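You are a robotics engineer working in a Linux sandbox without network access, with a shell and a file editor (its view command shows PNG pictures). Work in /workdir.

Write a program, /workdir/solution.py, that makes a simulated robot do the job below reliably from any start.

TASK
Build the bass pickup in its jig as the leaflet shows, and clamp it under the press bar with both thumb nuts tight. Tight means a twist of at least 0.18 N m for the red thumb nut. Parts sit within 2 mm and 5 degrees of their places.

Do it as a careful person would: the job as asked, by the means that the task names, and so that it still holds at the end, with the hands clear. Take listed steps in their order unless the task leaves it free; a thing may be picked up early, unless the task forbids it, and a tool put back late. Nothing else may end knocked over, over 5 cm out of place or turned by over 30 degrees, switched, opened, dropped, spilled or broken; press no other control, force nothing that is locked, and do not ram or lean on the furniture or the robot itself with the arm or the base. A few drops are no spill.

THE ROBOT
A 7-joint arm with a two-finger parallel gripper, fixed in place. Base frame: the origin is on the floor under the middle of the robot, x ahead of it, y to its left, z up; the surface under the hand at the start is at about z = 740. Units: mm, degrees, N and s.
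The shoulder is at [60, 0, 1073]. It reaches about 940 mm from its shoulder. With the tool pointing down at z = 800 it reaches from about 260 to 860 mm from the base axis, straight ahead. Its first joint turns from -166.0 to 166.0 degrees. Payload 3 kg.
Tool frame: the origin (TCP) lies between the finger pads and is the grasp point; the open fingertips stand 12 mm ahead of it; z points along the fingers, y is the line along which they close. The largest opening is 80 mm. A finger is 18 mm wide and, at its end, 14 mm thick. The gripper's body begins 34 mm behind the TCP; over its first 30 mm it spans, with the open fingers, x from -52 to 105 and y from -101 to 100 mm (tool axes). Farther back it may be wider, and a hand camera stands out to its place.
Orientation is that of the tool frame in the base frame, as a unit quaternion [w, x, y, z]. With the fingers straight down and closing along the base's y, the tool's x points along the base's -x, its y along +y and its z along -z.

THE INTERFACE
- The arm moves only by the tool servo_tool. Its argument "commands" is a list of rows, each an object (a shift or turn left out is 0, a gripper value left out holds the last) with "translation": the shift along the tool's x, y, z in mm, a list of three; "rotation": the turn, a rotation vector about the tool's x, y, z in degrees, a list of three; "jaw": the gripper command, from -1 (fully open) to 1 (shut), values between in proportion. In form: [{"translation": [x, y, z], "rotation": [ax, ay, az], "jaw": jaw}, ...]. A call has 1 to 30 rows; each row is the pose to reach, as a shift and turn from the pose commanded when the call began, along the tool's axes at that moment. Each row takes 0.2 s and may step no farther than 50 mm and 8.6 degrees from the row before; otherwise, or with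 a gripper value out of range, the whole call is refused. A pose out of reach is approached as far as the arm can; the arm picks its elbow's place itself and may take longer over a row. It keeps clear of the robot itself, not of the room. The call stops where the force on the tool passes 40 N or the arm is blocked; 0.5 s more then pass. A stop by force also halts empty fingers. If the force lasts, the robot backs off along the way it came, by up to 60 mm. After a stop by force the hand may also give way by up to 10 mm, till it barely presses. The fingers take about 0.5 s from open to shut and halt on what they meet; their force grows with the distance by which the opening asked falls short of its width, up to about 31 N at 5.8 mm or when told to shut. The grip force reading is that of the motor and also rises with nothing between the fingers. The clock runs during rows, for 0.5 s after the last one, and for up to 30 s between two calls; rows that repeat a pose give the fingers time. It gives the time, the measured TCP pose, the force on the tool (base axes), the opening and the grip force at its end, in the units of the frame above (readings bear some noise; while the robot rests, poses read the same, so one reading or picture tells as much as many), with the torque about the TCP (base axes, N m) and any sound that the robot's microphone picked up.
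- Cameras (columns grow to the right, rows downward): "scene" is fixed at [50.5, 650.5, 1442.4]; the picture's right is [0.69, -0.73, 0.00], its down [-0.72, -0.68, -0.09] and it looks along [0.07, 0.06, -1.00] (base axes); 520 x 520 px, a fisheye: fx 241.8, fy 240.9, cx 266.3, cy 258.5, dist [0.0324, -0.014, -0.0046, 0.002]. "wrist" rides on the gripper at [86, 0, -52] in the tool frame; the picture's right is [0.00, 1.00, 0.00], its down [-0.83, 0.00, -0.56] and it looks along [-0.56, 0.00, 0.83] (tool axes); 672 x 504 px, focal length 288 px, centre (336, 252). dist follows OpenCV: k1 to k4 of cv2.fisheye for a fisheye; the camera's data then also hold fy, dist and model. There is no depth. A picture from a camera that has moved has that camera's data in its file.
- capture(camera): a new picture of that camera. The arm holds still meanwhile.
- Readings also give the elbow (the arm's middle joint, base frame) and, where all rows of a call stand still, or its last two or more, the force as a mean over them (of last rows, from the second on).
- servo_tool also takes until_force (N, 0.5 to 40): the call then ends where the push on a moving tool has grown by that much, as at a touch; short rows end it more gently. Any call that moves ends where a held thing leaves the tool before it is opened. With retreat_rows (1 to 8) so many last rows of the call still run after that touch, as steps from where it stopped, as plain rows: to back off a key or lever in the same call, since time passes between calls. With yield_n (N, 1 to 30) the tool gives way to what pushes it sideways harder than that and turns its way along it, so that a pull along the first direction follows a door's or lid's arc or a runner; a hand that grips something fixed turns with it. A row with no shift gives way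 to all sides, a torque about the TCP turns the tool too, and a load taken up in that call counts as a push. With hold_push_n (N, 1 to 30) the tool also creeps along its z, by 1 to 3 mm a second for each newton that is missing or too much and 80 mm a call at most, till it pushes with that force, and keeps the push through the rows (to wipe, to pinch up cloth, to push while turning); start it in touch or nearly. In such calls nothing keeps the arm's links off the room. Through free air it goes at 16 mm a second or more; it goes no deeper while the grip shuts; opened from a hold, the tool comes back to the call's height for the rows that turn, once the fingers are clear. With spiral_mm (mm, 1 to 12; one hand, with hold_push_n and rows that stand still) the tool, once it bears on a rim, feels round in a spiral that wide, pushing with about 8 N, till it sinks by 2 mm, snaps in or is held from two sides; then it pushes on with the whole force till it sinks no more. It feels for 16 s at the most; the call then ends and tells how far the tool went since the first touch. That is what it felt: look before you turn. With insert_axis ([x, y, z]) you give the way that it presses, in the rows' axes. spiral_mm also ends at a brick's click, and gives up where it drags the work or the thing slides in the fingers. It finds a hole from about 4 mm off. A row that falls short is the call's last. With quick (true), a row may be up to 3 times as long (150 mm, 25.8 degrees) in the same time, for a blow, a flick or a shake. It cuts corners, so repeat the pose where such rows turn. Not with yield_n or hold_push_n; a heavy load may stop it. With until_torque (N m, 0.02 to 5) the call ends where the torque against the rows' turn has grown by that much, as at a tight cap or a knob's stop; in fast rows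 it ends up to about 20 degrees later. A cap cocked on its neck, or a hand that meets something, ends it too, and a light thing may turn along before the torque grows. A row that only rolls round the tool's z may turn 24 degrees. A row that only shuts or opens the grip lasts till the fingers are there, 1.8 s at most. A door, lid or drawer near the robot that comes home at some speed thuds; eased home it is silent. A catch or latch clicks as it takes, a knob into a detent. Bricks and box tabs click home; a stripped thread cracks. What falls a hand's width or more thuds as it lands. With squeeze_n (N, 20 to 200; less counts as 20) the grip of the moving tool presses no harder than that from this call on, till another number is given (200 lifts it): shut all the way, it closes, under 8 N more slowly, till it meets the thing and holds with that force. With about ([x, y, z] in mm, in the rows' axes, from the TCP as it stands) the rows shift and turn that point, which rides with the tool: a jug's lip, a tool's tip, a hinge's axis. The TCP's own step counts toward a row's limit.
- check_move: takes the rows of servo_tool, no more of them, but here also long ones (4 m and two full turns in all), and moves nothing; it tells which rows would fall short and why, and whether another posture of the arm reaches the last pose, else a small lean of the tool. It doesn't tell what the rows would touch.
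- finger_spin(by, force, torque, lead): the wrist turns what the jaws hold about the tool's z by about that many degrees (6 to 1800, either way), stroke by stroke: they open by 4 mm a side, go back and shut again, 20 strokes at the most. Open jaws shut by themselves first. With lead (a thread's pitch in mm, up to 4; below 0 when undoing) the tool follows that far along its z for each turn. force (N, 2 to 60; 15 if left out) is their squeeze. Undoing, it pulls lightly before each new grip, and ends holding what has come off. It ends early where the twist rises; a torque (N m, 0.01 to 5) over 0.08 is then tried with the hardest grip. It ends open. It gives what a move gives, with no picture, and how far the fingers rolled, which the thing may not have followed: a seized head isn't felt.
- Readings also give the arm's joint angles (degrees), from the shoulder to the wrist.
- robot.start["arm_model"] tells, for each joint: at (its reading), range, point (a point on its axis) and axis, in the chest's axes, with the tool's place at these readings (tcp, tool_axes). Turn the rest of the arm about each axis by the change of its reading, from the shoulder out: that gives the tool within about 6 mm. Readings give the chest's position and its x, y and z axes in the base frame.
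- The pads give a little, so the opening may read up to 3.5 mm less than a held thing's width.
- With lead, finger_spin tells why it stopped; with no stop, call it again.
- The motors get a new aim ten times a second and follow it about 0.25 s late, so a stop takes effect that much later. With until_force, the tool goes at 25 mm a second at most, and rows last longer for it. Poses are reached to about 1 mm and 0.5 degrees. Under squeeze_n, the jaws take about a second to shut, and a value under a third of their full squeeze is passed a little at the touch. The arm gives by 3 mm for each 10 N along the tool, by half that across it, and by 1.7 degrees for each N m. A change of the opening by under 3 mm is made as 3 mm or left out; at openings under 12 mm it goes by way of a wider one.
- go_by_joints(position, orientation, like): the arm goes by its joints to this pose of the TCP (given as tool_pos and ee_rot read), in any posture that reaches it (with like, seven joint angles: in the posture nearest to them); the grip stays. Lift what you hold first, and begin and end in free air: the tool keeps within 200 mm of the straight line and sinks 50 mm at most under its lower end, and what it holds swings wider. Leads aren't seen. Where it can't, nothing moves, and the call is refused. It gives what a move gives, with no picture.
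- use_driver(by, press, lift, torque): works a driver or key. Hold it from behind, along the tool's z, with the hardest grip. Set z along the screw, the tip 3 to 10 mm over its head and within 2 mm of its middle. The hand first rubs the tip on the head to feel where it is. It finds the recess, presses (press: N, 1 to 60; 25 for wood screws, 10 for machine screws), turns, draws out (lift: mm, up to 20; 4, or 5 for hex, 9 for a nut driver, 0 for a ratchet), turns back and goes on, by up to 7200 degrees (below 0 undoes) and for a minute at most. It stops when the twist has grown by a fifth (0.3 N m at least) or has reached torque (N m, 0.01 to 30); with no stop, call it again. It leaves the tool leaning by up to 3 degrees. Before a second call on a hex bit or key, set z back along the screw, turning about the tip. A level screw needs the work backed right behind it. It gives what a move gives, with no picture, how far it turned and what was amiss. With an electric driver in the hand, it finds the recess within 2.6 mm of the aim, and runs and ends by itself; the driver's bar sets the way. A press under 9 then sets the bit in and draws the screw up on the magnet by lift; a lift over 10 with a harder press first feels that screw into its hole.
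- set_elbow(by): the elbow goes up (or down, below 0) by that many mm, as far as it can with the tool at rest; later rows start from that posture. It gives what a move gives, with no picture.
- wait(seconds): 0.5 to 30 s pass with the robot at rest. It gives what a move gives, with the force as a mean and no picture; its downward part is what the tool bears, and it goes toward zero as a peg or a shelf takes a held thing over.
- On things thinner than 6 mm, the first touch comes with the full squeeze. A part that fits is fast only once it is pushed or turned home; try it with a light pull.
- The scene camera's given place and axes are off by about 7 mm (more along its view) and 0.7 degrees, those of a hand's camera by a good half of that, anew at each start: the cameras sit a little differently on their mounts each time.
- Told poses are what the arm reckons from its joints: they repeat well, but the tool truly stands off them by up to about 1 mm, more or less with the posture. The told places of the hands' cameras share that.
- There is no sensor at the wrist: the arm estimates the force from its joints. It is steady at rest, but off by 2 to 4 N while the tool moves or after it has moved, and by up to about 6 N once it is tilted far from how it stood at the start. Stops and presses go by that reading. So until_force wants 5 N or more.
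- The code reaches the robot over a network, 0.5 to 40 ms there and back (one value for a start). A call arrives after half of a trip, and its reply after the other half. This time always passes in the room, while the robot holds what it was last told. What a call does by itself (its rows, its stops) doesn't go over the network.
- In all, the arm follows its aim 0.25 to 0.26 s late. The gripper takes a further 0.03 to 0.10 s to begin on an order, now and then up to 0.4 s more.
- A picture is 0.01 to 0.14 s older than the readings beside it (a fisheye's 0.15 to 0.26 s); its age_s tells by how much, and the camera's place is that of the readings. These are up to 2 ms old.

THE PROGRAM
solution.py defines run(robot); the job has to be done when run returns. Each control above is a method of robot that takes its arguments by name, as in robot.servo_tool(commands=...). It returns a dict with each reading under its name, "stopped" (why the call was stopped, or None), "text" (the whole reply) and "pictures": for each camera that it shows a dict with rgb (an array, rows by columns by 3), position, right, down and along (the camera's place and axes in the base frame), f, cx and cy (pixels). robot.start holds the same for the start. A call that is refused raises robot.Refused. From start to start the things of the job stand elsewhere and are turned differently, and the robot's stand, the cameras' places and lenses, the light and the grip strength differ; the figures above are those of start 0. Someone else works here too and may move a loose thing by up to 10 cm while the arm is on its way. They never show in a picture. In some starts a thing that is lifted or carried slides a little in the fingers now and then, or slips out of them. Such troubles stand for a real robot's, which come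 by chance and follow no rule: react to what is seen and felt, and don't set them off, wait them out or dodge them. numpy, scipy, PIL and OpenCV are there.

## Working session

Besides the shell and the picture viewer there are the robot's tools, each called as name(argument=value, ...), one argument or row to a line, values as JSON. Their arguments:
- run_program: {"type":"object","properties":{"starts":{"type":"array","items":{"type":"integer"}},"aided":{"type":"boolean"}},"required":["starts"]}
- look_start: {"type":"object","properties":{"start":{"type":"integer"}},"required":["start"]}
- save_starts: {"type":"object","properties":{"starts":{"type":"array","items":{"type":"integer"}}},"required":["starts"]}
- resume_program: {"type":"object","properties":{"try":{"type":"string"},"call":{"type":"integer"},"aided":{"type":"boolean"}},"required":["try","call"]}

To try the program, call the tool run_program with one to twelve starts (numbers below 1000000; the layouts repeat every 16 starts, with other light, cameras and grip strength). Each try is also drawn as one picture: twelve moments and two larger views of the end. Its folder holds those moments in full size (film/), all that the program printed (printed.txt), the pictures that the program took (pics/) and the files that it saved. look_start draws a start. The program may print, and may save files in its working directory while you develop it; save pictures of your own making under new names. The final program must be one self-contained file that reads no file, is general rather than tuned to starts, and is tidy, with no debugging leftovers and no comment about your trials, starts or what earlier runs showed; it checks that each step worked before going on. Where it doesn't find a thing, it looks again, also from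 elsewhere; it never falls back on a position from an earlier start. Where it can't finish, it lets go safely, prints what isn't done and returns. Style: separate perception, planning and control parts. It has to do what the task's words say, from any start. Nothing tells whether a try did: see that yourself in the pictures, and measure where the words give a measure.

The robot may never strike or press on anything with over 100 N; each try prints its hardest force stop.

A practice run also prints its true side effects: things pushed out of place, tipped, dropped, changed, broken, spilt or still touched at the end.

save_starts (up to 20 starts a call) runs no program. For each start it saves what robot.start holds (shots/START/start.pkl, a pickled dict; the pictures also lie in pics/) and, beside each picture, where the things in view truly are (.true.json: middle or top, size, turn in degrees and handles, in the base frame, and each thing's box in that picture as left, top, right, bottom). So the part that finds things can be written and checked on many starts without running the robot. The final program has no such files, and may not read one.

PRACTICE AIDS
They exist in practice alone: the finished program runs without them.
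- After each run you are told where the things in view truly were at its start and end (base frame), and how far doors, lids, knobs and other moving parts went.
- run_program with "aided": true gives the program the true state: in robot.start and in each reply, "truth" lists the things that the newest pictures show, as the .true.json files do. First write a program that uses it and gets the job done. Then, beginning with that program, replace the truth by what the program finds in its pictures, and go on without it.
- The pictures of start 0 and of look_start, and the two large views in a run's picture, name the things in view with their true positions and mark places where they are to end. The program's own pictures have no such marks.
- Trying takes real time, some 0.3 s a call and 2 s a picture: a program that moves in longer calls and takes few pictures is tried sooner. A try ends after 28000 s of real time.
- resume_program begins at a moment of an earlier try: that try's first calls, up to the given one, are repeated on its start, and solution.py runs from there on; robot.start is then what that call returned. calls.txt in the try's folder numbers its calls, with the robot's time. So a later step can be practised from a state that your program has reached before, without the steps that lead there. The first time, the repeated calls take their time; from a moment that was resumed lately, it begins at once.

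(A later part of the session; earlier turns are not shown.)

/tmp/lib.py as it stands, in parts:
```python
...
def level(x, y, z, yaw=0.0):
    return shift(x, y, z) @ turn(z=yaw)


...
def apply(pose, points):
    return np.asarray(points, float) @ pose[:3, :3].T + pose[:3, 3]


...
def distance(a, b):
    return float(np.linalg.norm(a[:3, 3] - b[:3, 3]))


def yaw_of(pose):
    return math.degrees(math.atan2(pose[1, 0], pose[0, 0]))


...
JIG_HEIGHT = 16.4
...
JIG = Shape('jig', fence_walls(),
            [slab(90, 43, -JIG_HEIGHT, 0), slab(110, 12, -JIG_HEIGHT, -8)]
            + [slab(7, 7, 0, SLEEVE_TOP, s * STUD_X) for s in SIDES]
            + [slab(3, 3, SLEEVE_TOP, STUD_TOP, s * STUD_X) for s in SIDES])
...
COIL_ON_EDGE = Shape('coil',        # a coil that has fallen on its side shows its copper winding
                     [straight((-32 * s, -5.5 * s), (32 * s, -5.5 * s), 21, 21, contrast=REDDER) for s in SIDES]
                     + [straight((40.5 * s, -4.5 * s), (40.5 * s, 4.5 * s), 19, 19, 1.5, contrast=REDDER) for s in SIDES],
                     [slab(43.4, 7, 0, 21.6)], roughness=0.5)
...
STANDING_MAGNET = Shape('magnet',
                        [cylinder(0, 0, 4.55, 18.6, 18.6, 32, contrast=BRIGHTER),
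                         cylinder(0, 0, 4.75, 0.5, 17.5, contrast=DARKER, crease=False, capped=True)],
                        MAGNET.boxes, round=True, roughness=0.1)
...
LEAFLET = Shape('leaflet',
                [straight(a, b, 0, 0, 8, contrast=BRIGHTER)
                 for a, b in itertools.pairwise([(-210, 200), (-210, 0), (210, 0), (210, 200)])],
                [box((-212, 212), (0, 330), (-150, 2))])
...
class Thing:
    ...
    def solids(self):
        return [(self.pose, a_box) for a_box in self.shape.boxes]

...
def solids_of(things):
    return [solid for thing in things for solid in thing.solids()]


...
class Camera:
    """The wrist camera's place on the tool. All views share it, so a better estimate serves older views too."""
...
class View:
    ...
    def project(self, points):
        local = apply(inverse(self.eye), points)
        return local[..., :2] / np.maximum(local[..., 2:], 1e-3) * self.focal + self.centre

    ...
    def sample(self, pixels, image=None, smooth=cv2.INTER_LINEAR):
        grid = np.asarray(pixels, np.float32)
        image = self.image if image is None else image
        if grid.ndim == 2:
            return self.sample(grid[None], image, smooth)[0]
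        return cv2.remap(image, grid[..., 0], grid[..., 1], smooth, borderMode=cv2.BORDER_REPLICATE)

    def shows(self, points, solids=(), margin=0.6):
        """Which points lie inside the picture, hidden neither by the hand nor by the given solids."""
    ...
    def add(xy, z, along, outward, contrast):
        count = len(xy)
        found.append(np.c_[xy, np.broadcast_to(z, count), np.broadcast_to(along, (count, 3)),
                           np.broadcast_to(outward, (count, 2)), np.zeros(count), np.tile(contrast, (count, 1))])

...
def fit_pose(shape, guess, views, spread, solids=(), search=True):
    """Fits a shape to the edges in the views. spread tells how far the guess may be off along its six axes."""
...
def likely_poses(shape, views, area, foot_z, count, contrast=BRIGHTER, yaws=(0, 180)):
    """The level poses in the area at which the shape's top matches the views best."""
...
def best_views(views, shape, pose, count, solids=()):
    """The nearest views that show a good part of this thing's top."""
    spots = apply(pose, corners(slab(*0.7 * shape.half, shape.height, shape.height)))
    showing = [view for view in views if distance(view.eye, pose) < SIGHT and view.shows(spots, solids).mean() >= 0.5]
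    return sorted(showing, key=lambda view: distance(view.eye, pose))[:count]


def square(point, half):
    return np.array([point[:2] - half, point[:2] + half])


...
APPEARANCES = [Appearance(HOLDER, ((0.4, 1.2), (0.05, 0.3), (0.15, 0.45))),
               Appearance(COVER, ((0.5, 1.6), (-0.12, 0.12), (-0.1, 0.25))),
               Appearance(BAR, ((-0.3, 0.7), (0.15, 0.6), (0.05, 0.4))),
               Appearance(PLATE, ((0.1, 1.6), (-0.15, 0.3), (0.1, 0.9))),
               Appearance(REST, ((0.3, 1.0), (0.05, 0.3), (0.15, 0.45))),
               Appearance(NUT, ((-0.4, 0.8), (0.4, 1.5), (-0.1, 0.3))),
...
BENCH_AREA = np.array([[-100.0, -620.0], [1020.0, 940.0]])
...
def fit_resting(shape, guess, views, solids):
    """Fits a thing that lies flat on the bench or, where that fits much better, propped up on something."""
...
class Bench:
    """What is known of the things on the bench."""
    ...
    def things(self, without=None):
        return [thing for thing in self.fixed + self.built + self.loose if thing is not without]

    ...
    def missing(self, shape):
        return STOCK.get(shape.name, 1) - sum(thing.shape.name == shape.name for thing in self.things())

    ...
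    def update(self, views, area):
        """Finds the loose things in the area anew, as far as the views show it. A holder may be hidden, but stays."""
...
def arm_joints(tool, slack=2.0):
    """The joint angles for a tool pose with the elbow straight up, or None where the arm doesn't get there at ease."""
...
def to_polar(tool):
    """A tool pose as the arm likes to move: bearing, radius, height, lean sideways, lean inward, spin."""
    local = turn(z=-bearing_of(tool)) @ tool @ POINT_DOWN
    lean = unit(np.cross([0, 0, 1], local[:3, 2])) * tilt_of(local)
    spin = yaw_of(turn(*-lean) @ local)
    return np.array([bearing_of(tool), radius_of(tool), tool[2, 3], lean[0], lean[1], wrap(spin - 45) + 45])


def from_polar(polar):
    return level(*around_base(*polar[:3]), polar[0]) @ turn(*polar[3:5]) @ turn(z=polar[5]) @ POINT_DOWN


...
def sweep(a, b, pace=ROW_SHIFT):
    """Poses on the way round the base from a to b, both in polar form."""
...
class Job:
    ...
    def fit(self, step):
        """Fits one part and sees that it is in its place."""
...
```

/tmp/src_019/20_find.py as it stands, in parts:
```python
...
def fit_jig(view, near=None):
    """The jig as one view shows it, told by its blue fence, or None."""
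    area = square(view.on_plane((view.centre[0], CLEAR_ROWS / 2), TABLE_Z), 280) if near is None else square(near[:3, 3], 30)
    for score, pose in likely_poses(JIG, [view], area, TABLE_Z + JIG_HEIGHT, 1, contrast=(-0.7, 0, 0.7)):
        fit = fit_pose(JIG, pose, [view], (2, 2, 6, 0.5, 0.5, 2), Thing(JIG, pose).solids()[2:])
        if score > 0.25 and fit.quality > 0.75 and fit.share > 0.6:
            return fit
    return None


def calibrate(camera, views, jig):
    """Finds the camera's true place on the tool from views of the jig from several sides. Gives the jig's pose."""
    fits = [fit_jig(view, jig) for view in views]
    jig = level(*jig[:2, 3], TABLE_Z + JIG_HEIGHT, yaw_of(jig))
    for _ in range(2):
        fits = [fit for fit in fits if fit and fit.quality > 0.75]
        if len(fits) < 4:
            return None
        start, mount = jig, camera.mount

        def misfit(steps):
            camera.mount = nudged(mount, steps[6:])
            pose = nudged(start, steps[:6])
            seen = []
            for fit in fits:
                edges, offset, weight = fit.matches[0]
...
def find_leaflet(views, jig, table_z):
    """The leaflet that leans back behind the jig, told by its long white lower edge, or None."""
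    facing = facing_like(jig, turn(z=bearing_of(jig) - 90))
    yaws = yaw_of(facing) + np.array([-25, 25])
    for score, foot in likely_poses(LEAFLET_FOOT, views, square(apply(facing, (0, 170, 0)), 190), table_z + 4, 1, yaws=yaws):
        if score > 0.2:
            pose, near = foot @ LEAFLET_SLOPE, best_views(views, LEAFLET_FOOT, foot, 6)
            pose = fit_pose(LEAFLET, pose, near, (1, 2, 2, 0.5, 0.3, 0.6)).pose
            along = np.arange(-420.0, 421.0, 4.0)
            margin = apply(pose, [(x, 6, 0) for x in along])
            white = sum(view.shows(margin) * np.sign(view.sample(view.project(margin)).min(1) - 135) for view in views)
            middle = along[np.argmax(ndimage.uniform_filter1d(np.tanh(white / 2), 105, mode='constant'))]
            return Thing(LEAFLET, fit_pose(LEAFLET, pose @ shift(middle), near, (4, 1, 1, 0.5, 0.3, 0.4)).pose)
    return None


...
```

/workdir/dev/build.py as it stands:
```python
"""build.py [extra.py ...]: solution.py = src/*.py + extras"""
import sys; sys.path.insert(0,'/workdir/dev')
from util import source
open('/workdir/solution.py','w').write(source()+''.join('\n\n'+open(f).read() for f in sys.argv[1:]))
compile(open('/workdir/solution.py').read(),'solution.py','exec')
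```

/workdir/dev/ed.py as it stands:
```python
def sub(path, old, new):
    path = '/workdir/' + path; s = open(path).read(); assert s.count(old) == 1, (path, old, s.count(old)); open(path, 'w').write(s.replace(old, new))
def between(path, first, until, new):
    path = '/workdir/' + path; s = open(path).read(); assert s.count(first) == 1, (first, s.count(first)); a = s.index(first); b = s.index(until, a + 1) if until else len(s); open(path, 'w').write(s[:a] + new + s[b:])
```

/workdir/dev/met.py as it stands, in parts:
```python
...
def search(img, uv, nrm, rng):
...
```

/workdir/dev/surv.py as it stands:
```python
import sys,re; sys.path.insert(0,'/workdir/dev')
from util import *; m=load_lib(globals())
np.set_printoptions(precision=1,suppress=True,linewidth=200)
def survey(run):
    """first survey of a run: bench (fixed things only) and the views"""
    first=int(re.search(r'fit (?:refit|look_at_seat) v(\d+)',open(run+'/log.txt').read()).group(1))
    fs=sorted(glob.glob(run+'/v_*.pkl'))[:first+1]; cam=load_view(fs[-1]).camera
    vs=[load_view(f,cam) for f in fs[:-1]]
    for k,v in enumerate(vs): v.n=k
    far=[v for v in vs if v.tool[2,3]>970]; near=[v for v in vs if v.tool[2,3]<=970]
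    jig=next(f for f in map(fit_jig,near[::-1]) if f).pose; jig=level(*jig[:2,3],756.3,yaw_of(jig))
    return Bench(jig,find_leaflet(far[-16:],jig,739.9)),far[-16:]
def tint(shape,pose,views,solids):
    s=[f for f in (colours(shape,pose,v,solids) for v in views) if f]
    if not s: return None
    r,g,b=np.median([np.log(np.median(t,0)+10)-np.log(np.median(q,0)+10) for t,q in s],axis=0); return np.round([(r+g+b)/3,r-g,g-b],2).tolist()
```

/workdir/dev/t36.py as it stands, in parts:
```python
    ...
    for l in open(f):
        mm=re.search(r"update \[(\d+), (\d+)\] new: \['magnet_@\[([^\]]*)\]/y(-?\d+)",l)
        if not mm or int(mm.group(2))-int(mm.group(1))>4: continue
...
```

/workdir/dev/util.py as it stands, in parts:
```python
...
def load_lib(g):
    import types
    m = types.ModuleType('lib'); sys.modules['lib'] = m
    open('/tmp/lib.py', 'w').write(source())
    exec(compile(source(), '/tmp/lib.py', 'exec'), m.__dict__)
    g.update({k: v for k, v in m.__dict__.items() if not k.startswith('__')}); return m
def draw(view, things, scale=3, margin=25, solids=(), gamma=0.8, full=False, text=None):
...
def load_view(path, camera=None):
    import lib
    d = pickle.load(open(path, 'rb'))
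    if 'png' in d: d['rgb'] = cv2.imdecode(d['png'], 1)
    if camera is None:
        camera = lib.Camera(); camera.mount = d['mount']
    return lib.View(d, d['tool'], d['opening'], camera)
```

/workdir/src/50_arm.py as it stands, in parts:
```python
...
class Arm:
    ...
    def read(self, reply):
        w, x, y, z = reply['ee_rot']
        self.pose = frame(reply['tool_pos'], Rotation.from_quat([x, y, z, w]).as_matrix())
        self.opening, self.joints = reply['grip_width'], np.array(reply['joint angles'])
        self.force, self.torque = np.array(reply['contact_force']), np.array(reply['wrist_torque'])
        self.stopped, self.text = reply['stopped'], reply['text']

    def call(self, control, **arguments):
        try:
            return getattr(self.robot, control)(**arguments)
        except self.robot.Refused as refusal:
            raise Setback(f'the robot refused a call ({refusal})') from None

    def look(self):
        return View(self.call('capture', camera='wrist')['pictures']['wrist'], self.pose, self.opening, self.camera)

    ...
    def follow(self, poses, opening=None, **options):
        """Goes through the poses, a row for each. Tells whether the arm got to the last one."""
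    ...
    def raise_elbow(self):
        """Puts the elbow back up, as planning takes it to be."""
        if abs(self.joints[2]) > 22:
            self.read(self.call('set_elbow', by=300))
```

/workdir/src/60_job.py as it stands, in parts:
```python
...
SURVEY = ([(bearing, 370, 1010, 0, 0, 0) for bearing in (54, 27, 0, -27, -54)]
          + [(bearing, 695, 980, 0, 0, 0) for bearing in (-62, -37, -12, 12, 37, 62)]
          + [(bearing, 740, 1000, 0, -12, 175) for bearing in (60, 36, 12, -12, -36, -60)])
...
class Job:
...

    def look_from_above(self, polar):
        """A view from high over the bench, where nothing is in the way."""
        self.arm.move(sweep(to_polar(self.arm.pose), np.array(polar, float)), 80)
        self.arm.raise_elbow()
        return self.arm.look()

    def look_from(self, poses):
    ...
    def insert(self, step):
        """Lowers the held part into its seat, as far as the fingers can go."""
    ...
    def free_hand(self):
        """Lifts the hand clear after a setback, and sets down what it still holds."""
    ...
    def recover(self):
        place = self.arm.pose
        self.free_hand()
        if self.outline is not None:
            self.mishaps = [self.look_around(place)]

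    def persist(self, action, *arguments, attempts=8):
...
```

```bash
cd /workdir; python3 - <<'EOF'
import re,glob,numpy as np
rows=[]
for f in sorted(glob.glob('runs/0[12]*/log.txt')):
    for l in open(f):
        if l.strip().startswith('elbow'):
            a=[np.array(x.split(),float) for x in re.findall(r'\[([^\]]*)\]',l)]
            rows.append((f[5:-8],a[0],a[1]))
print(len(rows)); j=np.array([abs(r[2][2]) for r in rows]); print(np.histogram(j,[0,10,20,30,40,50,60,80,100,180]))
for r in rows:
    if abs(r[2][2])>45: print(r[0],r[1],r[2])
EOF
```

```text
984
(array([150, 373, 354,  40,  30,  25,   3,   4,   5]), array([  0,  10,  20,  30,  40,  50,  60,  80, 100, 180]))
018_start37 [   4.4    7.6   86.8  172.3   -2.3   14.  -131. ] [   4.5    7.7   86.6  172.2   -2.3   14.  -131. ]
018_start37 [  -1.8    7.3   93.6  172.5    0.5   15.1 -132.9] [  -1.6    7.4   93.4  172.4    0.5   15.1 -133. ]
018_start37 [  -6.     5.4  100.5  172.6    9.2   14.8 -139. ] [  -5.7    5.4  100.3  172.6    9.2   14.9 -139. ]
018_start37 [  -3.     6.    96.9  172.6    6.3   14.8 -137.2] [  -3.     6.    96.9  172.6    6.2   14.7 -137.2]
018_start37 [-2.300e+00  7.400e+00  9.390e+01  1.727e+02  1.000e-01  1.460e+01
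 -1.328e+02] [-2.200e+00  7.400e+00  9.390e+01  1.727e+02  1.000e-01  1.460e+01
 -1.329e+02]
020_start10 [  65.3    5.5  -51.   137.5    7.3   39.3 -180.4] [  65.3    5.5  -51.   137.5    7.3   39.3 -180.3]
020_start10 [  71.4    6.3  -57.1  137.6    8.5   39.2 -180.9] [  71.4    6.3  -57.1  137.6    8.5   39.2 -181. ]
020_start10 [  76.5    7.4  -62.   137.5   10.3   39.5 -182.4] [  76.5    7.4  -62.1  137.5   10.3   39.5 -182.3]
020_start10 [  77.8    7.7  -63.3  137.4   10.7   39.5 -182.4] [  77.8    7.8  -63.3  137.4   10.7   39.5 -182.3]
020_start10 [100.   66.1 -58.7 135.5  92.   20.5   1.3] [ 76.7  40.8 -46.4 145.6  10.9  -6.8  59.7]
020_start10 [ 81.4  37.3 -51.7 147.2  10.9  -3.9  58. ] [ 70.4  30.9 -53.2 141.3 -61.    1.7 116. ]
020_start8 [ 95.5  43.7 -36.1 134.2  56.   -6.1  14.1] [ 88.8  39.9 -48.7 132.6 -64.4  -4.8 118.3]
021_start10 [ 74.3  41.1 -37.4 141.   55.1  -7.8  20.9] [ 74.3  40.8 -55.7 142.4 -47.6  -8.2 109.7]
021_start17 [ 137.8    4.3 -122.1  145.     6.2   37.4 -179.4] [ 137.8    4.3 -122.1  145.     6.1   37.5 -179.3]
021_start17 [ 137.4    4.2 -121.6  144.8    5.5   37.6 -179.1] [ 137.4    4.2 -121.6  144.8    5.5   37.6 -179.1]
021_start17 [ 136.8    4.6 -121.   145.     6.5   37.4 -179.8] [ 136.8    4.6 -121.   145.     6.5   37.4 -179.7]
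021_start17 [ 108.5  -70.  -116.4  133.4  -63.6   33.6  -53.1] [ 151.   -30.2 -143.9  136.2   41.    21.4 -126. ]
021_start2 [  41.8   -8.   -51.7  148.2  -10.2   37.2 -167.7] [  41.7   -8.   -51.7  148.1  -10.2   37.2 -167.6]
021_start2 [  80.5    1.5  -65.7  141.5    2.1   37.7 -176.6] [  80.5    1.3  -65.8  141.5    1.9   37.8 -176.3]
021_start2 [  82.    11.3  -49.4  132.1   12.8   41.2 -184.2] [  82.    11.4  -49.4  132.    12.9   41.2 -184.1]
021_start2 [  83.6   11.7  -51.1  132.    13.9   41.4 -185.2] [  83.6   11.8  -51.2  132.    13.9   41.4 -185.1]
021_start2 [  81.    11.   -48.5  132.2   12.6   41.  -183.7] [  81.    11.1  -48.5  132.2   12.6   41.  -183.7]
021_start2 [  80.4   11.   -48.   132.1   12.8   41.1 -184.2] [  80.4   11.   -48.   132.1   12.8   41.1 -184.1]
021_start2 [  82.7   11.3  -50.2  132.3   13.4   41.  -184.7] [  82.7   11.3  -50.2  132.3   13.4   41.  -184.6]
021_start2 [  84.2   12.1  -51.7  131.8   14.3   41.7 -185.5] [  84.3   12.1  -51.8  131.8   14.3   41.7 -185.4]
021_start2 [  81.1   11.2  -48.6  132.    12.5   41.5 -184. ] [  81.1   11.2  -48.6  131.9   12.5   41.5 -183.9]
021_start2 [  84.    11.8  -51.5  132.    14.5   41.3 -185.4] [  84.    11.8  -51.5  132.    14.5   41.3 -185.4]
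021_start2 [  85.6   12.4  -53.   131.9   14.9   41.6 -185.9] [  85.6   12.4  -53.1  131.9   14.9   41.6 -185.8]
021_start2 [  81.    11.   -48.5  132.2   12.7   41.3 -184.2] [  81.    11.   -48.5  132.2   12.7   41.3 -184.1]
021_start2 [  83.8   11.7  -51.2  132.2   13.6   41.  -184.6] [  83.8   11.7  -51.3  132.2   13.6   41.  -184.5]
021_start2 [  86.    12.2  -53.5  132.1   14.8   41.4 -185.4] [  86.    12.2  -53.6  132.1   14.8   41.4 -185.4]
021_start2 [  83.2   11.5  -50.7  132.1   13.5   41.4 -184.4] [  83.2   11.5  -50.7  132.1   13.5   41.4 -184.3]
021_start2 [  85.2   12.2  -52.7  132.    14.8   41.6 -185.8] [  85.2   12.2  -52.8  132.    14.9   41.6 -185.7]
021_start2 [  83.8   11.5  -51.3  132.2   13.5   41.1 -184.6] [  83.8   11.5  -51.3  132.2   13.5   41.1 -184.6]
021_start2 [  80.7   11.   -48.2  132.2   12.7   40.9 -184.1] [  80.6   10.9  -48.2  132.2   12.7   40.9 -184. ]
021_start2 [  82.    11.2  -49.5  132.3   13.6   40.8 -184.7] [  82.    11.2  -49.5  132.3   13.6   40.8 -184.6]
021_start2 [  81.7   11.2  -49.2  132.3   12.7   40.8 -184.1] [  81.7   11.2  -49.2  132.3   12.7   40.8 -184. ]
021_start2 [  79.7   10.8  -47.2  132.1   12.1   41.1 -183.6] [  79.7   10.9  -47.2  132.1   12.2   41.2 -183.5]
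021_start2 [  84.5   12.   -51.9  132.    14.4   41.4 -185.3] [  84.5   12.   -52.   132.    14.4   41.4 -185.3]
021_start2 [  81.9   11.2  -49.4  132.2   13.1   41.2 -184.3] [  81.9   11.2  -49.4  132.2   13.2   41.2 -184.3]
021_start2 [  85.    12.1  -52.5  131.9   14.9   41.9 -185.6] [  85.    12.2  -52.5  131.9   14.9   41.9 -185.5]
021_start2 [  86.4   12.3  -53.8  132.1   15.    41.4 -185.6] [  86.4   12.3  -53.9  132.1   15.    41.4 -185.5]
021_start2 [  80.1   10.8  -47.6  132.2   12.4   41.1 -183.6] [  80.2   10.8  -47.6  132.2   12.4   41.1 -183.5]
021_start2 [  84.6   12.1  -52.1  132.    14.3   41.5 -184.9] [  84.6   12.1  -52.1  132.    14.3   41.5 -184.9]
021_start2 [  81.1   11.1  -48.6  132.1   12.7   41.2 -184. ] [  81.1   11.1  -48.6  132.1   12.7   41.2 -183.9]
021_start2 [  84.2   11.9  -51.7  132.    14.3   41.3 -184.9] [  84.2   11.9  -51.7  132.    14.3   41.3 -184.8]
021_start2 [  78.5   10.5  -46.   132.3   11.6   40.8 -183.2] [  78.5   10.5  -46.   132.3   11.6   40.8 -183.2]
021_start2 [  83.6   11.4  -51.   132.4   13.3   40.8 -184.4] [  83.6   11.4  -51.   132.4   13.3   40.8 -184.3]
021_start2 [  83.4   11.6  -50.9  132.    13.6   41.5 -184.8] [  83.4   11.7  -50.9  132.    13.6   41.5 -184.7]
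021_start2 [  84.1   11.9  -51.6  132.    14.5   41.4 -185.3] [  84.1   11.9  -51.6  132.    14.5   41.4 -185.2]
021_start2 [  79.6   10.9  -47.1  132.    12.3   41.2 -183.7] [  79.6   10.9  -47.1  132.    12.3   41.2 -183.6]
021_start2 [  83.6   11.6  -51.1  132.2   13.6   41.1 -184.2] [  83.7   11.6  -51.1  132.2   13.6   41.1 -184.2]
021_start2 [  80.9   11.2  -48.4  132.    12.4   41.2 -184. ] [  80.9   11.2  -48.4  132.    12.5   41.2 -183.9]
021_start2 [  83.5   11.6  -51.   132.    13.4   41.5 -184.8] [  83.5   11.6  -51.   132.    13.4   41.5 -184.8]
021_start8 [  51.7    2.1  -49.2  140.4    3.    38.2 -177. ] [  51.7    2.1  -49.2  140.4    3.    38.2 -176.9]
```

```bash
cd /workdir; python3 - <<'EOF'
import sys; sys.path.insert(0,'/workdir/dev')
from ed import *
sub('src/50_arm.py', '''            self.read(self.call('set_elbow', by=300))
''', '''            self.read(self.call('set_elbow', by=300))

    def unwind(self, pose):
        """Goes to a pose in free air by the joints, into the posture that planning takes the arm to have."""
        x, y, z, w = Rotation.from_matrix(pose[:3, :3]).as_quat().tolist()
        self.read(self.call('go_by_joints', position=pose[:3, 3].tolist(), orientation=[w, x, y, z], like=arm_joints(pose).tolist()))
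''')
sub('src/60_job.py', '''    def look_from_above(self, polar):
        """A view from high over the bench, where nothing is in the way."""
        self.arm.move(sweep(to_polar(self.arm.pose), np.array(polar, float)), 80)
        self.arm.raise_elbow()
        return self.arm.look()
''', '''    def straighten_arm(self):
        """Raises the elbow. Where the shoulder has swung round instead, it is turned back high over the bench."""
        arm = self.arm
        arm.raise_elbow()
        if abs(arm.joints[2]) > 70:
            here = to_polar(arm.pose)
            clear, high = np.r_[here[:2], max(here[2], 880), here[3:]], np.r_[here[0], 580, 1020, 0, 0, here[5]]
            arm.follow(sweep(here, clear) + sweep(clear, high))
            if arm.pose[2, 3] > 960:
                arm.unwind(from_polar([here[0], 600, 1020, 0, 0, 0]))

    def look_from_above(self, polar):
        """A view from high over the bench, where nothing is in the way."""
        self.straighten_arm()
        self.arm.move(sweep(to_polar(self.arm.pose), np.array(polar, float)), 80)
        return self.arm.look()
''')
sub('src/60_job.py', '''            self.arm.raise_elbow()
            move = next_move''', '''            self.straighten_arm()
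            move = next_move''')
sub('src/60_job.py', '''        self.free_hand()
        if self.outline is not None:
''', '''        self.free_hand()
        self.straighten_arm()
        if self.outline is not None:
''')
EOF
cat > dev/t40.py <<'EOF'

def run(robot):
    np.set_printoptions(precision=1, suppress=True, linewidth=220)
    job = Job(robot); arm = job.arm
    print(to_polar(arm.pose), arm.joints)
    job.straighten_arm(); print(to_polar(arm.pose), arm.joints, arm.text[-300:])
    for polar in SURVEY[:7]:
        job.look_from_above(np.add(polar, (8, 0, 0, 0, 0, 0))); print(to_polar(arm.pose), arm.joints)
EOF
python3 dev/build.py dev/t40.py
```

```text
(no output)
```

resume_program(
  try="024_start123",
  call=341,
)

```text
start 123: the program ran to its end; ended at 543 s after 19 calls; force stops 0; side effects: none; picture: runs/026_start123/film.png
truly, at the start (base frame, mm): brass baseplate middle [763.0, 479.0, 746.0], turned -60.0 degrees; wound coil middle [733.0, 246.0, 747.0], turned -36.0 degrees; wound coil middle [615.0, 504.0, 747.0], turned 87.0 degrees; rod magnet middle [814.0, -208.0, 749.0], turned 163.0 degrees; rod magnet middle [680.0, -185.0, 749.0], turned -65.0 degrees; rod magnet middle [541.0, -16.0, 749.0], turned 38.0 degrees; rod magnet middle [615.0, -125.0, 749.0], turned 64.0 degrees; rod magnet middle [747.0, 0.0, 749.0], turned -67.0 degrees; rod magnet middle [697.0, 109.0, 749.0], turned 111.0 degrees; rod magnet middle [466.0, -102.0, 749.0], turned 98.0 degrees; rod magnet middle [733.0, 124.0, 749.0], turned 37.0 degrees; pickup cover shell middle [525.0, 229.0, 748.0], turned 124.0 degrees; press bar middle [701.0, 5.0, 746.0], turned -92.0 degrees; red thumb nut middle [442.0, 175.0, 747.0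], turned 8.0 degrees; red thumb nut middle [426.0, -24.0, 747.0], turned 143.0 degrees
truly, at the end (base frame, mm): wound coil middle [634.0, 200.0, 766.0], turned -90.0 degrees; wound coil middle [657.0, 199.0, 766.0], turned 90.0 degrees; rod magnet middle [814.0, -208.0, 749.0], turned 163.0 degrees; pickup cover shell middle [720.0, 340.0, 748.0], turned 180.0 degrees; press bar middle [701.0, 5.0, 746.0], turned -92.0 degrees; red thumb nut middle [442.0, 175.0, 747.0], turned 8.0 degrees; red thumb nut middle [426.0, -24.0, 747.0], turned 143.0 degrees; magnet holder middle [610.0, -25.0, 748.0], turned -90.0 degrees
[  44.8  425.2 1007.     0.1   -0.    -0.1] [ 161.4   33.5 -118.6  144.5   34.8   58.3  -26.5]
[  44.8  600.5 1019.7   -0.1    0.    -0.1] [ 44.1  11.7   0.8 111.2  -0.4  57.1   0.4] 25, -0.001]
contact_force: [1.0, -0.1, -0.8]
wrist_torque: [0.13, -0.12, -0.08]
grip_width: 79.8
gripper_force: 0.1
joint angles: [44.1, 11.7, 0.8, 111.2, -0.4, 57.1, 0.4]
elbow: [163.1, 101.0, 1366.0]
chest position: [0.0, 0.2, 1073.0]
chest axes: [[1.0, 0.0, 0.0], [0.0, 1.0, 0.0], [0.0, 0.0, 1.0]]
[  61.9  369.1 1010.3    0.3   -0.    -0.1] [ 52.9 -27.5   9.1 155.6   5.6  51.7  -4.3]
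[  35.1  370.3 1010.7   -0.2    0.1    0.3] [ 35.7 -26.9  -0.5 155.3  -0.6  51.6   0.3]
[   8.   369.8 1009.6    0.3   -0.1   -0.1] [ 19.7 -27.5 -12.1 155.6  -6.7  51.5   5.2]
[ -19.1  370.  1010.3   -0.     0.1   -0.1] [  3.2 -28.8 -22.6 155.  -13.4  52.8  10.7]
[ -46.   370.7 1010.7    0.    -0.     0.4] [-28.8 -28.  -17.4 155.1 -10.2  52.2   7.6]
[-54.1 695.1 979.7   0.2  -0.2  -0.2] [-36.1  32.4 -22.3  88.6  13.6  61.4  -7.6]
[-29.  695.4 980.3  -0.3   0.1   0.1] [-18.5  31.3 -12.9  88.5   7.4  61.1  -4.3]
```

```bash
cd /workdir; export OMP_NUM_THREADS=1; cat dev/at.py; cat > /tmp/q2.py <<'EOF'
import sys; sys.path.insert(0,'dev')
from surv import *
for run,p in (('runs/024_start123',(814,-208)),):
    bench,views=survey(run)
    print([v.n for v in views])
    area=square(np.array(p,float),40)
    for s,g in likely_poses(STANDING_MAGNET,views,area,bench.table_z,3):
        near=best_views(views,STANDING_MAGNET,g,3,solids_of(bench.things()))
        print(round(s,2),g[:3,3],[v.n for v in near],tint(STANDING_MAGNET,g,near,solids_of(bench.things())), round(fit_resting(STANDING_MAGNET,g,near,[]).quality,2))
    print([(v.n,round(distance(v.eye,level(*p,749))),v.project(np.array([[*p,759.]]))[0].round().tolist()) for v in views if v.shows(np.array([[*p,759.]]))[0]])
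    allp=likely_poses(STANDING_MAGNET,views,BENCH_AREA,bench.table_z,60)
    print([(k,round(s,2),g[:2,3].round().tolist()) for k,(s,g) in enumerate(allp)])
EOF
python3 /tmp/q2.py
```

```text
"""at.py run:view:x,y,z[:half] ... -> view/a.png, crops round a 3D point"""
import sys; sys.path.insert(0,'dev')
from util import *; m=load_lib(globals())
ims=[]
for a in sys.argv[1:]:
    run,ns,p,*h=a.split(':'); p=np.array(list(map(float,p.split(',')))); h=int(h[0]) if h else 80
    for n in ns.split(','):
        v=load_view(f'runs/{run}/v_{int(n):03d}.pkl'); c=np.clip(v.project(p),[h,h],[672-h,504-h]).astype(int)
        im=cv2.resize((255*(v.image[c[1]-h:c[1]+h,c[0]-h:c[0]+h]/255)**0.8).astype(np.uint8),(250,250),interpolation=cv2.INTER_CUBIC)
        cv2.putText(im,f'{run[-7:]} {n}',(2,12),0,0.45,(255,255,0),1,cv2.LINE_AA); ims.append(im)
while len(ims)%4: ims.append(0*ims[0])
cv2.imwrite('view/a.png',np.vstack([np.hstack(ims[i:i+4]) for i in range(0,len(ims),4)])[...,::-1])
[2, 3, 4, 5, 6, 7, 8, 9, 10, 11, 12, 13, 14, 15, 16, 17]
0.78 [ 814.5 -209.5  739.9] [] None 0.0
0.08 [ 806.5 -197.5  739.9] [16, 7, 8] [-0.029999999329447746, 0.0, 0.0] 0.11
[(3, 649, [55.0, 341.0]), (4, 589, [281.0, 389.0]), (7, 330, [368.0, 247.0]), (8, 421, [39.0, 203.0]), (15, 432, [620.0, 199.0]), (16, 319, [308.0, 176.0]), (17, 483, [53.0, 264.0])]
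[(0, 0.85, [696.0, 108.0]), (1, 0.82, [680.0, -186.0]), (2, 0.81, [734.0, 124.0]), (3, 0.79, [748.0, 0.0]), (4, 0.78, [814.0, -210.0]), (5, 0.74, [542.0, -18.0]), (6, 0.72, [466.0, -104.0]), (7, 0.72, [616.0, -126.0]), (8, 0.52, [638.0, 90.0]), (9, 0.5, [644.0, 42.0]), (10, 0.49, [574.0, 42.0]), (11, 0.47, [622.0, 92.0]), (12, 0.45, [644.0, -94.0]), (13, 0.45, [654.0, 90.0]), (14, 0.45, [638.0, 102.0]), (15, 0.44, [624.0, 156.0]), (16, 0.44, [564.0, 204.0]), (17, 0.44, [624.0, 242.0]), (18, 0.42, [606.0, 284.0]), (19, 0.42, [522.0, 192.0]), (20, 0.42, [536.0, 246.0]), (21, 0.42, [684.0, 284.0]), (22, 0.42, [432.0, -22.0]), (23, 0.41, [558.0, 214.0]), (24, 0.41, [574.0, -94.0]), (25, 0.41, [482.0, 250.0]), (26, 0.41, [530.0, 182.0]), (27, 0.41, [516.0, 274.0]), (28, 0.41, [490.0, 240.0]), (29, 0.41, [958.0, 156.0]), (30, 0.41, [526.0, 260.0]), (31, 0.41, [600.0, 180.0]), (32, 0.4, [546.0, 230.0]), (33, 0.4, [644.0, -50.0]), (34, 0.4, [510.0, 210.0]), (35, 0.4, [502.0, 222.0]), (36, 0.4, [600.0, 168.0]), (37, 0.4, [650.0, 142.0]), (38, 0.4, [218.0, 562.0]), (39, 0.4, [684.0, 114.0]), (40, 0.39, [666.0, 242.0]), (41, 0.39, [432.0, 174.0]), (42, 0.39, [600.0, 194.0]), (43, 0.39, [448.0, 174.0]), (44, 0.38, [602.0, 114.0]), (45, 0.38, [968.0, 176.0]), (46, 0.37, [958.0, 272.0]), (47, 0.37, [600.0, 368.0]), (48, 0.37, [802.0, 236.0]), (49, 0.36, [800.0, 264.0]), (50, 0.35, [224.0, 216.0]), (51, 0.35, [806.0, 92.0]), (52, 0.35, [416.0, -28.0]), (53, 0.35, [682.0, 158.0]), (54, 0.35, [682.0, 234.0]), (55, 0.35, [666.0, 156.0]), (56, 0.35, [804.0, 108.0]), (57, 0.35, [574.0, 32.0]), (58, 0.35, [802.0, 344.0]), (59, 0.35, [650.0, 256.0])]
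```

```bash
cd /workdir; export OMP_NUM_THREADS=1; cat > /tmp/q2.py <<'EOF'
import sys; sys.path.insert(0,'dev')
from surv import *
for run in ('runs/024_start123','runs/022_start107','runs/020_start17','runs/021_start17'):
    bench,views=survey(run)
    L=bench.fixed[1]; print(run,bench.jig.pose[:3,3],yaw_of(bench.jig.pose),L.pose[:3,3],yaw_of(L.pose))
    if '123' in run:
        ims=[draw(v,[(LEAFLET,L.pose)],1,full=True,text=str(v.n)) for v in views if v.n in (7,8,9,10,15,16)]
        cv2.imwrite('view/a.png',cv2.resize(np.vstack([np.hstack(ims[:3]),np.hstack(ims[3:])]),None,fx=0.7,fy=0.7,interpolation=cv2.INTER_AREA)[...,::-1])
EOF
python3 /tmp/q2.py
```

```text
runs/024_start123 [645.5 199.8 756.3] 89.89173647301416 [ 806.5 -271.7  747.2] -88.86500858530201
runs/022_start107 [644.9 199.8 756.3] 89.98100945355846 [797.8 137.8 745.3] -88.83395461326266
runs/020_start17 [644.7 199.8 756.3] 89.94102587966904 [830.6 250.6 745.1] -88.8228152100429
runs/021_start17 [645.1 199.8 756.3] 89.96440471206458 [830.7 251.3 745. ] -88.86229260837915
```

View /workdir/view/a.png

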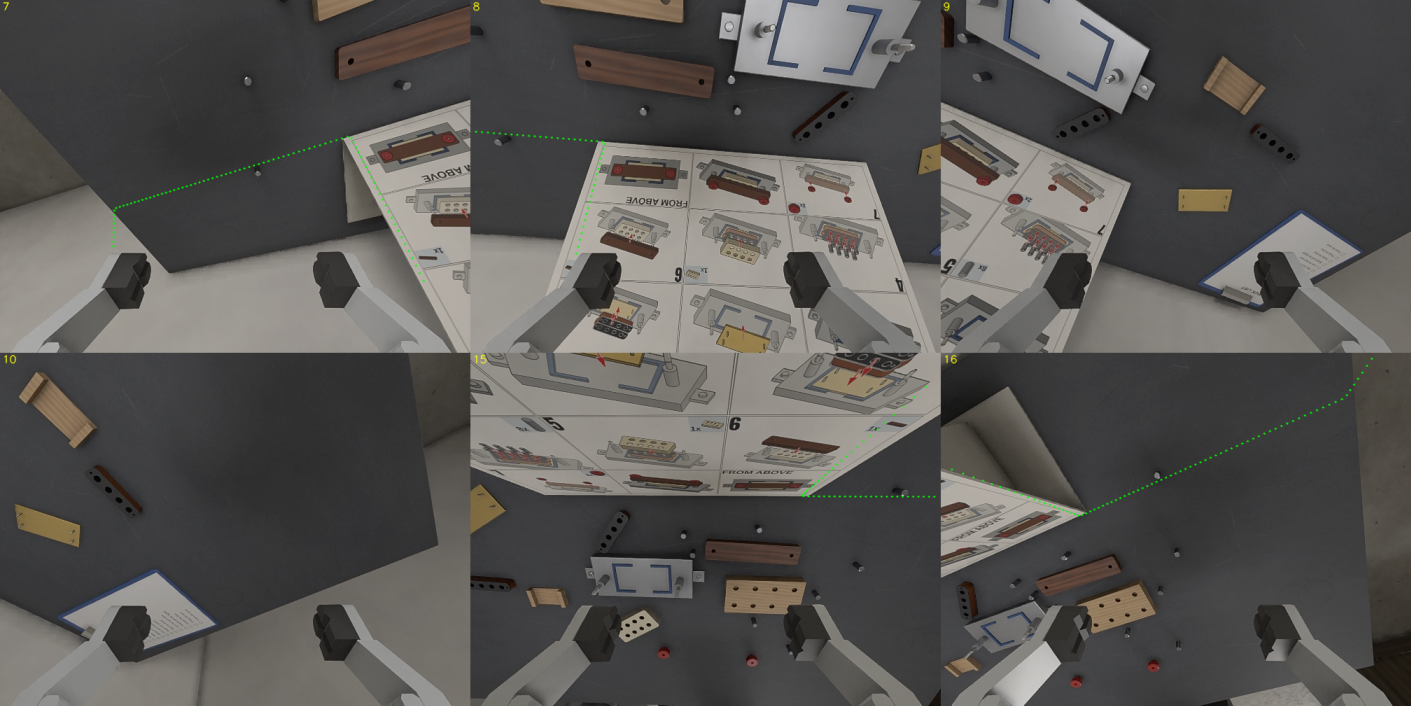

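```bash
cd /workdir; export OMP_NUM_THREADS=1; python3 - <<'EOF'
import sys; sys.path.insert(0,'/workdir/dev')
from ed import *
sub('src/20_find.py', '''            margin = apply(pose, [(x, 6, 0) for x in along])
            white = sum(view.shows(margin) * np.sign(view.sample(view.project(margin)).min(1) - 135) for view in views)
''', '''            margin, before = (apply(pose, [(x, y, 0) for x in along]) for y in (6, -12))
            white = 0.0
            for view in views:
                paper, bench = (view.sample(view.project(points)).mean(1) for points in (margin, before))
                white += (view.shows(margin) & view.shows(before)) * np.sign(paper - 1.4 * bench)
''')
sub('src/20_find.py', '''        if score > 0.25 and fit.quality > 0.75 and fit.share > 0.6:
''', '''        if fit.quality > 0.75 and fit.share > (0.6 if near is None else 0.4):
''')
sub('src/20_find.py', '''    for score, pose in likely_poses(JIG,''', '''    for _, pose in likely_poses(JIG,''')
EOF
cat > dev/stock.py <<'EOF'
"""stock.py gain runs...: the whole of take_stock's perception on recorded views, with the light changed"""
import sys,re,time; sys.path.insert(0,'/workdir/dev')
from util import *; m=load_lib(globals())
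np.set_printoptions(precision=1,suppress=True,linewidth=200)
gains=[np.array(eval(g),np.float32) for g in sys.argv[1].split('/')]
for run in sys.argv[2:]:
  for gain in gains:
    log=open(run+'/log.txt').read(); r=re.search(r'update \[(\d+), (\d+)\]',log)
    fs=sorted(glob.glob(run+'/v_*.pkl'))[:40]; cam=Camera(); vs=[]
    for f in fs:
        v=load_view(f,cam); v.image=np.clip(v.image*gain,0,255); v.n=len(vs); vs.append(v)
    first=int(r.group(1)) if r else 1; last=int(r.group(2)) if r else 17
    last=min(last,first+16); views=vs[first:last+1]
    close=[v for v in vs[last+1:last+8] if v.tool[2,3]<970 and v.opening>78]
    fits=[fit_jig(v) for v in vs[:first]+views]
    ok=[f for f in fits if f]
    if not ok: print(run[5:],gain,'NO JIG'); continue
    jig=ok[0].pose; far=best_views(views,JIG,jig,8)
    spread=max(distance(f.pose,jig) for f in ok)
    rough=calibrate(cam,far,jig)
    if rough is None: print(run[5:],gain,'NO CAL'); continue
    leaf=find_leaflet(views,rough,rough[2,3]-JIG_HEIGHT)
    if leaf is None: print(run[5:],gain,'NO LEAF'); continue
    j2=calibrate(cam,far+close,rough); b=Bench(rough if j2 is None else j2,leaf); b.update(views,BENCH_AREA)
    miss={a.shape.name:b.missing(a.shape) for a in APPEARANCES if b.missing(a.shape)}
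    print(run[5:],int(re.search(r'start(\d+)',run).group(1))%16,gain,'first',fits.index(ok[0]),first,'n',len(ok),f'spread {spread:.0f}',b.jig.pose[:3,3],'leaf',leaf.pose[:3,3],f'{yaw_of(leaf.pose):.0f}',miss or '','' if j2 is not None else 'NO J2',
          'fallen' if any(t.fallen or t.shape is COIL_ON_EDGE for t in b.loose) else '',flush=True)
EOF
(python3 dev/stock.py 1 runs/024_start11[2-9] runs/024_start12* > /tmp/s1.txt 2>&1 &) ; time python3 dev/stock.py 1 runs/022_* > /tmp/s2.txt 2>&1; sleep 15; cat /tmp/s1.txt /tmp/s2.txt | sort -k2,2n
```

```text
024_start112 0 1.0 first 0 1 n 5 spread 8 [645.5 299.  756.1] leaf [782.1 347.1 744.7] -90   
024_start113 1 1.0 first 0 1 n 7 spread 10 [645.3 199.8 756.2] leaf [831.8 248.5 745.1] -89   
024_start114 2 1.0 first 0 1 n 7 spread 4 [645.6 200.5 756.8] leaf [800.2 261.  746.1] -96   
024_start115 3 1.0 first 0 1 n 5 spread 8 [645.  300.  756.5] leaf [813.3 367.5 745.3] -88   
022_start100 4 1.0 first 0 1 n 5 spread 9 [695.  349.1 756.6] leaf [845.3 388.5 746.4] -85   
024_start116 4 1.0 first 0 1 n 5 spread 5 [694.6 350.2 756.5] leaf [844.9 390.1 746.4] -85   
022_start101 5 1.0 first 0 1 n 5 spread 7 [597.6 455.6 756.2] leaf [692.3 604.8 742.8] -48   
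024_start117 5 1.0 first 0 1 n 5 spread 17 [598.  457.1 756.5] leaf [695.9 604.2 742. ] -48   
022_start102 6 1.0 first 0 1 n 5 spread 7 [695.  350.8 756.5] leaf [859.8 312.4 744.3] -96   
024_start118 6 1.0 first 0 1 n 5 spread 5 [695.  350.4 756.3] leaf [859.9 310.5 743.3] -96   
022_start103 7 1.0 first 1 2 n 5 spread 11 [456.2 597.4 756.4] leaf [571.8 729.8 744.8] -47   
024_start119 7 1.0 first 1 2 n 5 spread 1 [456.9 597.5 756.9] leaf [573.7 729.7 744.4] -47   
022_start104 8 1.0 first 0 1 n 5 spread 4 [644.9 350.3 756.4] leaf [801.4 418.3 745.3] -85   
024_start120 8 1.0 first 0 1 n 5 spread 10 [645.  349.6 755.8] leaf [801.6 408.2 744.8] -85   
022_start105 9 1.0 first 0 1 n 5 spread 14 [644.8 299.9 756.1] leaf [805.8 371.2 745.1] -95   
024_start121 9 1.0 first 0 1 n 5 spread 8 [645.2 300.9 756.8] leaf [806.3 372.3 745.9] -95   
022_start106 10 1.0 first 0 1 n 5 spread 10 [644.8 100.2 756.5] leaf [789.7  86.6 745. ] -91   
024_start122 10 1.0 first 0 1 n 4 spread 7 [645.7  99.7 756.5] leaf [790.8  86.1 746.2] -91   
022_start107 11 1.0 first 0 1 n 7 spread 5 [644.9 200.  756.4] leaf [797.9 138.8 745.3] -89   
024_start123 11 1.0 first 0 1 n 6 spread 10 [645.7 199.8 756.4] leaf [798.7 137.6 746.8] -89   
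022_start108 12 1.0 first 0 1 n 7 spread 5 [644.3 200.1 756.1] leaf [788.7 243.1 745.3] -90   
022_start109 13 1.0 first 0 1 n 5 spread 4 [644.5 399.6 756.4] leaf [797.2 262.3 744.9] -84   
022_start110 14 1.0 first 1 2 n 5 spread 6 [526.1 527.3 756.3] leaf [625.  661.  743.7] -50   
022_start111 15 1.0 first 0 1 n 6 spread 3 [644.9 200.5 756.2] leaf [825.4 209.8 745.3] -88   
real	8m24.047s
user	8m12.122s
sys	0m3.817s
```

```bash
cd /workdir; export OMP_NUM_THREADS=1; (python3 dev/stock.py "(0.62,0.6,0.66)/(1.4,1.3,1.2)" runs/024_start11[2-7] > /tmp/s1.txt 2>&1 &) ; python3 dev/stock.py "(0.62,0.6,0.66)/(1.4,1.3,1.2)" runs/024_start11[89] runs/024_start12* > /tmp/s2.txt 2>&1; sleep 15; cat /tmp/s1.txt /tmp/s2.txt | sort -k2,2n | cut -c1-170
```

```text
024_start112 0 [0.6 0.6 0.7] first 0 1 n 5 spread 8 [645.5 299.  756.1] leaf [782.1 347.7 744.8] -90   
024_start112 [1.4 1.3 1.2] NO CAL
024_start115 [1.4 1.3 1.2] NO CAL
024_start113 1 [0.6 0.6 0.7] first 0 1 n 7 spread 10 [645.3 199.8 756.2] leaf [831.8 248.5 745.1] -89   
024_start113 1 [1.4 1.3 1.2] first 0 1 n 7 spread 10 [645.3 199.8 756.2] leaf [831.8 248.5 744.9] -89   
024_start114 2 [0.6 0.6 0.7] first 0 1 n 7 spread 4 [645.6 200.5 756.8] leaf [800.2 261.  746.1] -96   
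024_start114 2 [1.4 1.3 1.2] first 0 1 n 7 spread 4 [645.6 200.5 756.8] leaf [800.2 261.1 746. ] -96   
024_start115 3 [0.6 0.6 0.7] first 0 1 n 5 spread 8 [645.  300.  756.5] leaf [813.3 367.5 745.2] -88   
024_start116 4 [0.6 0.6 0.7] first 0 1 n 5 spread 5 [694.6 350.2 756.5] leaf [845.  390.  745.8] -85   
024_start116 4 [1.4 1.3 1.2] first 0 1 n 5 spread 5 [694.6 350.2 756.4] leaf [845.  390.1 746.4] -85   
024_start117 5 [0.6 0.6 0.7] first 0 1 n 5 spread 17 [598.  457.1 756.5] leaf [695.9 604.2 742.1] -48   
024_start117 5 [1.4 1.3 1.2] first 0 1 n 5 spread 17 [598.  457.1 756.5] leaf [695.8 604.2 742.1] -48   
024_start118 6 [0.6 0.6 0.7] first 0 1 n 5 spread 5 [695.  350.4 756.3] leaf [859.9 310.8 743.3] -96   
024_start118 6 [1.4 1.3 1.2] first 0 1 n 5 spread 4 [695.  350.4 756.2] leaf [859.9 310.7 743.3] -96   
024_start119 7 [0.6 0.6 0.7] first 1 2 n 5 spread 1 [456.9 597.5 756.9] leaf [573.7 729.7 744.4] -47   
024_start119 7 [1.4 1.3 1.2] first 1 2 n 5 spread 1 [456.9 597.5 756.9] leaf [573.7 729.7 744.4] -47   
024_start120 8 [0.6 0.6 0.7] first 0 1 n 5 spread 10 [645.  349.6 755.8] leaf [801.6 408.2 744.8] -85   
024_start120 8 [1.4 1.3 1.2] first 0 1 n 4 spread 10 [645.  349.5 755.9] leaf [800.8 407.9 745.9] -85   
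024_start121 9 [0.6 0.6 0.7] first 0 1 n 5 spread 8 [645.2 300.9 756.8] leaf [806.3 372.3 745.9] -95   
024_start121 9 [1.4 1.3 1.2] first 0 1 n 5 spread 8 [645.2 300.9 756.8] leaf [806.3 372.3 746.2] -95 {'plate rest': 1}  
024_start122 10 [0.6 0.6 0.7] first 0 1 n 4 spread 7 [645.7  99.7 756.5] leaf [790.9  86.2 746.2] -91   
024_start122 10 [1.4 1.3 1.2] first 0 1 n 6 spread 7 [645.6  99.6 756.5] leaf [790.8  86.1 746.1] -91   
024_start123 11 [0.6 0.6 0.7] first 0 1 n 5 spread 10 [645.7 199.8 756.4] leaf [798.7 137.7 746.7] -89   
024_start123 11 [1.4 1.3 1.2] first 0 1 n 6 spread 10 [645.7 199.8 756.4] leaf [798.7 137.6 746.8] -89   
```

```bash
cd /workdir; export OMP_NUM_THREADS=1; cat > /tmp/q3.py <<'EOF'
import sys; sys.path.insert(0,'dev')
from util import *; m=load_lib(globals())
np.set_printoptions(precision=1,suppress=True,linewidth=200)
ims=[]
for run in ('024_start112','024_start115'):
  for gain in (1,(1.4,1.3,1.2)):
    cam=Camera(); vs=[load_view(f,cam) for f in sorted(glob.glob(f'runs/{run}/v_*.pkl'))[:18]]
    for v in vs: v.image=np.clip(v.image*np.array(gain,np.float32),0,255)
    jig=next(filter(None,map(fit_jig,vs))).pose
    far=best_views(vs[1:],JIG,jig,8); out=[]
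    for v in far:
        s,p=likely_poses(JIG,[v],square(jig[:3,3],30),756.4,1,contrast=(-0.7,0,0.7))[0]
        g=fit_pose(JIG, p, [v], (2, 2, 6, 0.5, 0.5, 2), Thing(JIG, p).solids()[2:])
        out.append((vs.index(v),round(s,2),round(g.quality,2),round(float(g.share),2)))
        if gain!=1 or run[-1]=='2': ims.append(cv2.resize(draw(v,[(JIG,g.pose)],2,text=str(out[-1])),(230,200)))
    print(run,gain,out)
while len(ims)%6: ims.append(0*ims[0])
cv2.imwrite('view/a.png',np.vstack([np.hstack(ims[i:i+6]) for i in range(0,len(ims),6)])[...,::-1])
EOF
python3 /tmp/q3.py
```

```text
024_start112 1 [(9, 0.63, 0.99, 1.0), (8, 0.56, 0.81, 0.98), (14, 0.48, 0.98, 0.95), (15, 0.45, 0.99, 1.0)]
024_start112 (1.4, 1.3, 1.2) [(9, 0.55, 0.8, 1.0), (8, 0.4, 0.56, 0.98), (14, 0.35, 0.76, 0.94), (15, 0.47, 0.99, 1.0)]
024_start115 1 [(9, 0.56, 1.0, 1.0), (8, 0.56, 1.0, 0.98), (14, 0.5, 1.0, 0.94), (15, 0.54, 0.99, 1.0)]
024_start115 (1.4, 1.3, 1.2) [(9, 0.56, 0.88, 1.0), (8, 0.45, 0.86, 0.98), (14, 0.42, 0.65, 0.94), (15, 0.5, 1.0, 1.0)]
```

View /workdir/view/a.png

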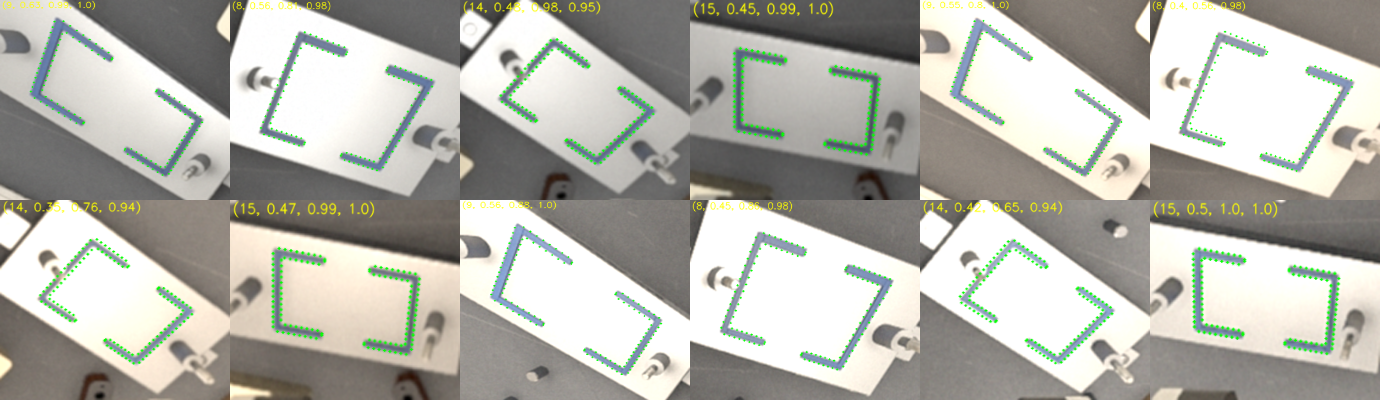

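```bash
cd /workdir; export OMP_NUM_THREADS=1; python3 - <<'EOF'
import sys; sys.path.insert(0,'/workdir/dev')
from ed import *
sub('src/20_find.py', '''        if fit.quality > 0.75 and fit.share > (0.6 if near is None else 0.4):
''', '''        least_quality, least_share = (0.75, 0.6) if near is None else (0.5, 0.4)
        if fit.quality > least_quality and fit.share > least_share:
''')
sub('src/20_find.py', '''        fits = [fit for fit in fits if fit and fit.quality > 0.75]
        if len(fits) < 4:
''', '''        fits = sorted((fit for fit in fits if fit and fit.quality > 0.5), key=lambda fit: -fit.quality)
        fits = fits[:4] + [fit for fit in fits[4:] if fit.quality > 0.75]
        if len(fits) < 4:
''')
sub('src/20_find.py', '''least_quality, least_share = (0.75''', '''good, shown = (0.75''')
sub('src/20_find.py', '''fit.quality > least_quality and fit.share > least_share''', '''fit.quality > good and fit.share > shown''')
EOF
python3 dev/stock.py "(1.4,1.3,1.2)" runs/024_start112 & python3 dev/stock.py "(1.4,1.3,1.2)" runs/024_start115; wait; python3 dev/build.py dev/dbg.py
```

```text
024_start115 3 [1.4 1.3 1.2] first 0 1 n 4 spread 8 [645.  300.  756.4] leaf [813.2 367.2 744.7] -88   
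024_start112 0 [1.4 1.3 1.2] first 0 1 n 4 spread 9 [645.6 299.  756.1] leaf [781.9 346.5 744.8] -90   
```

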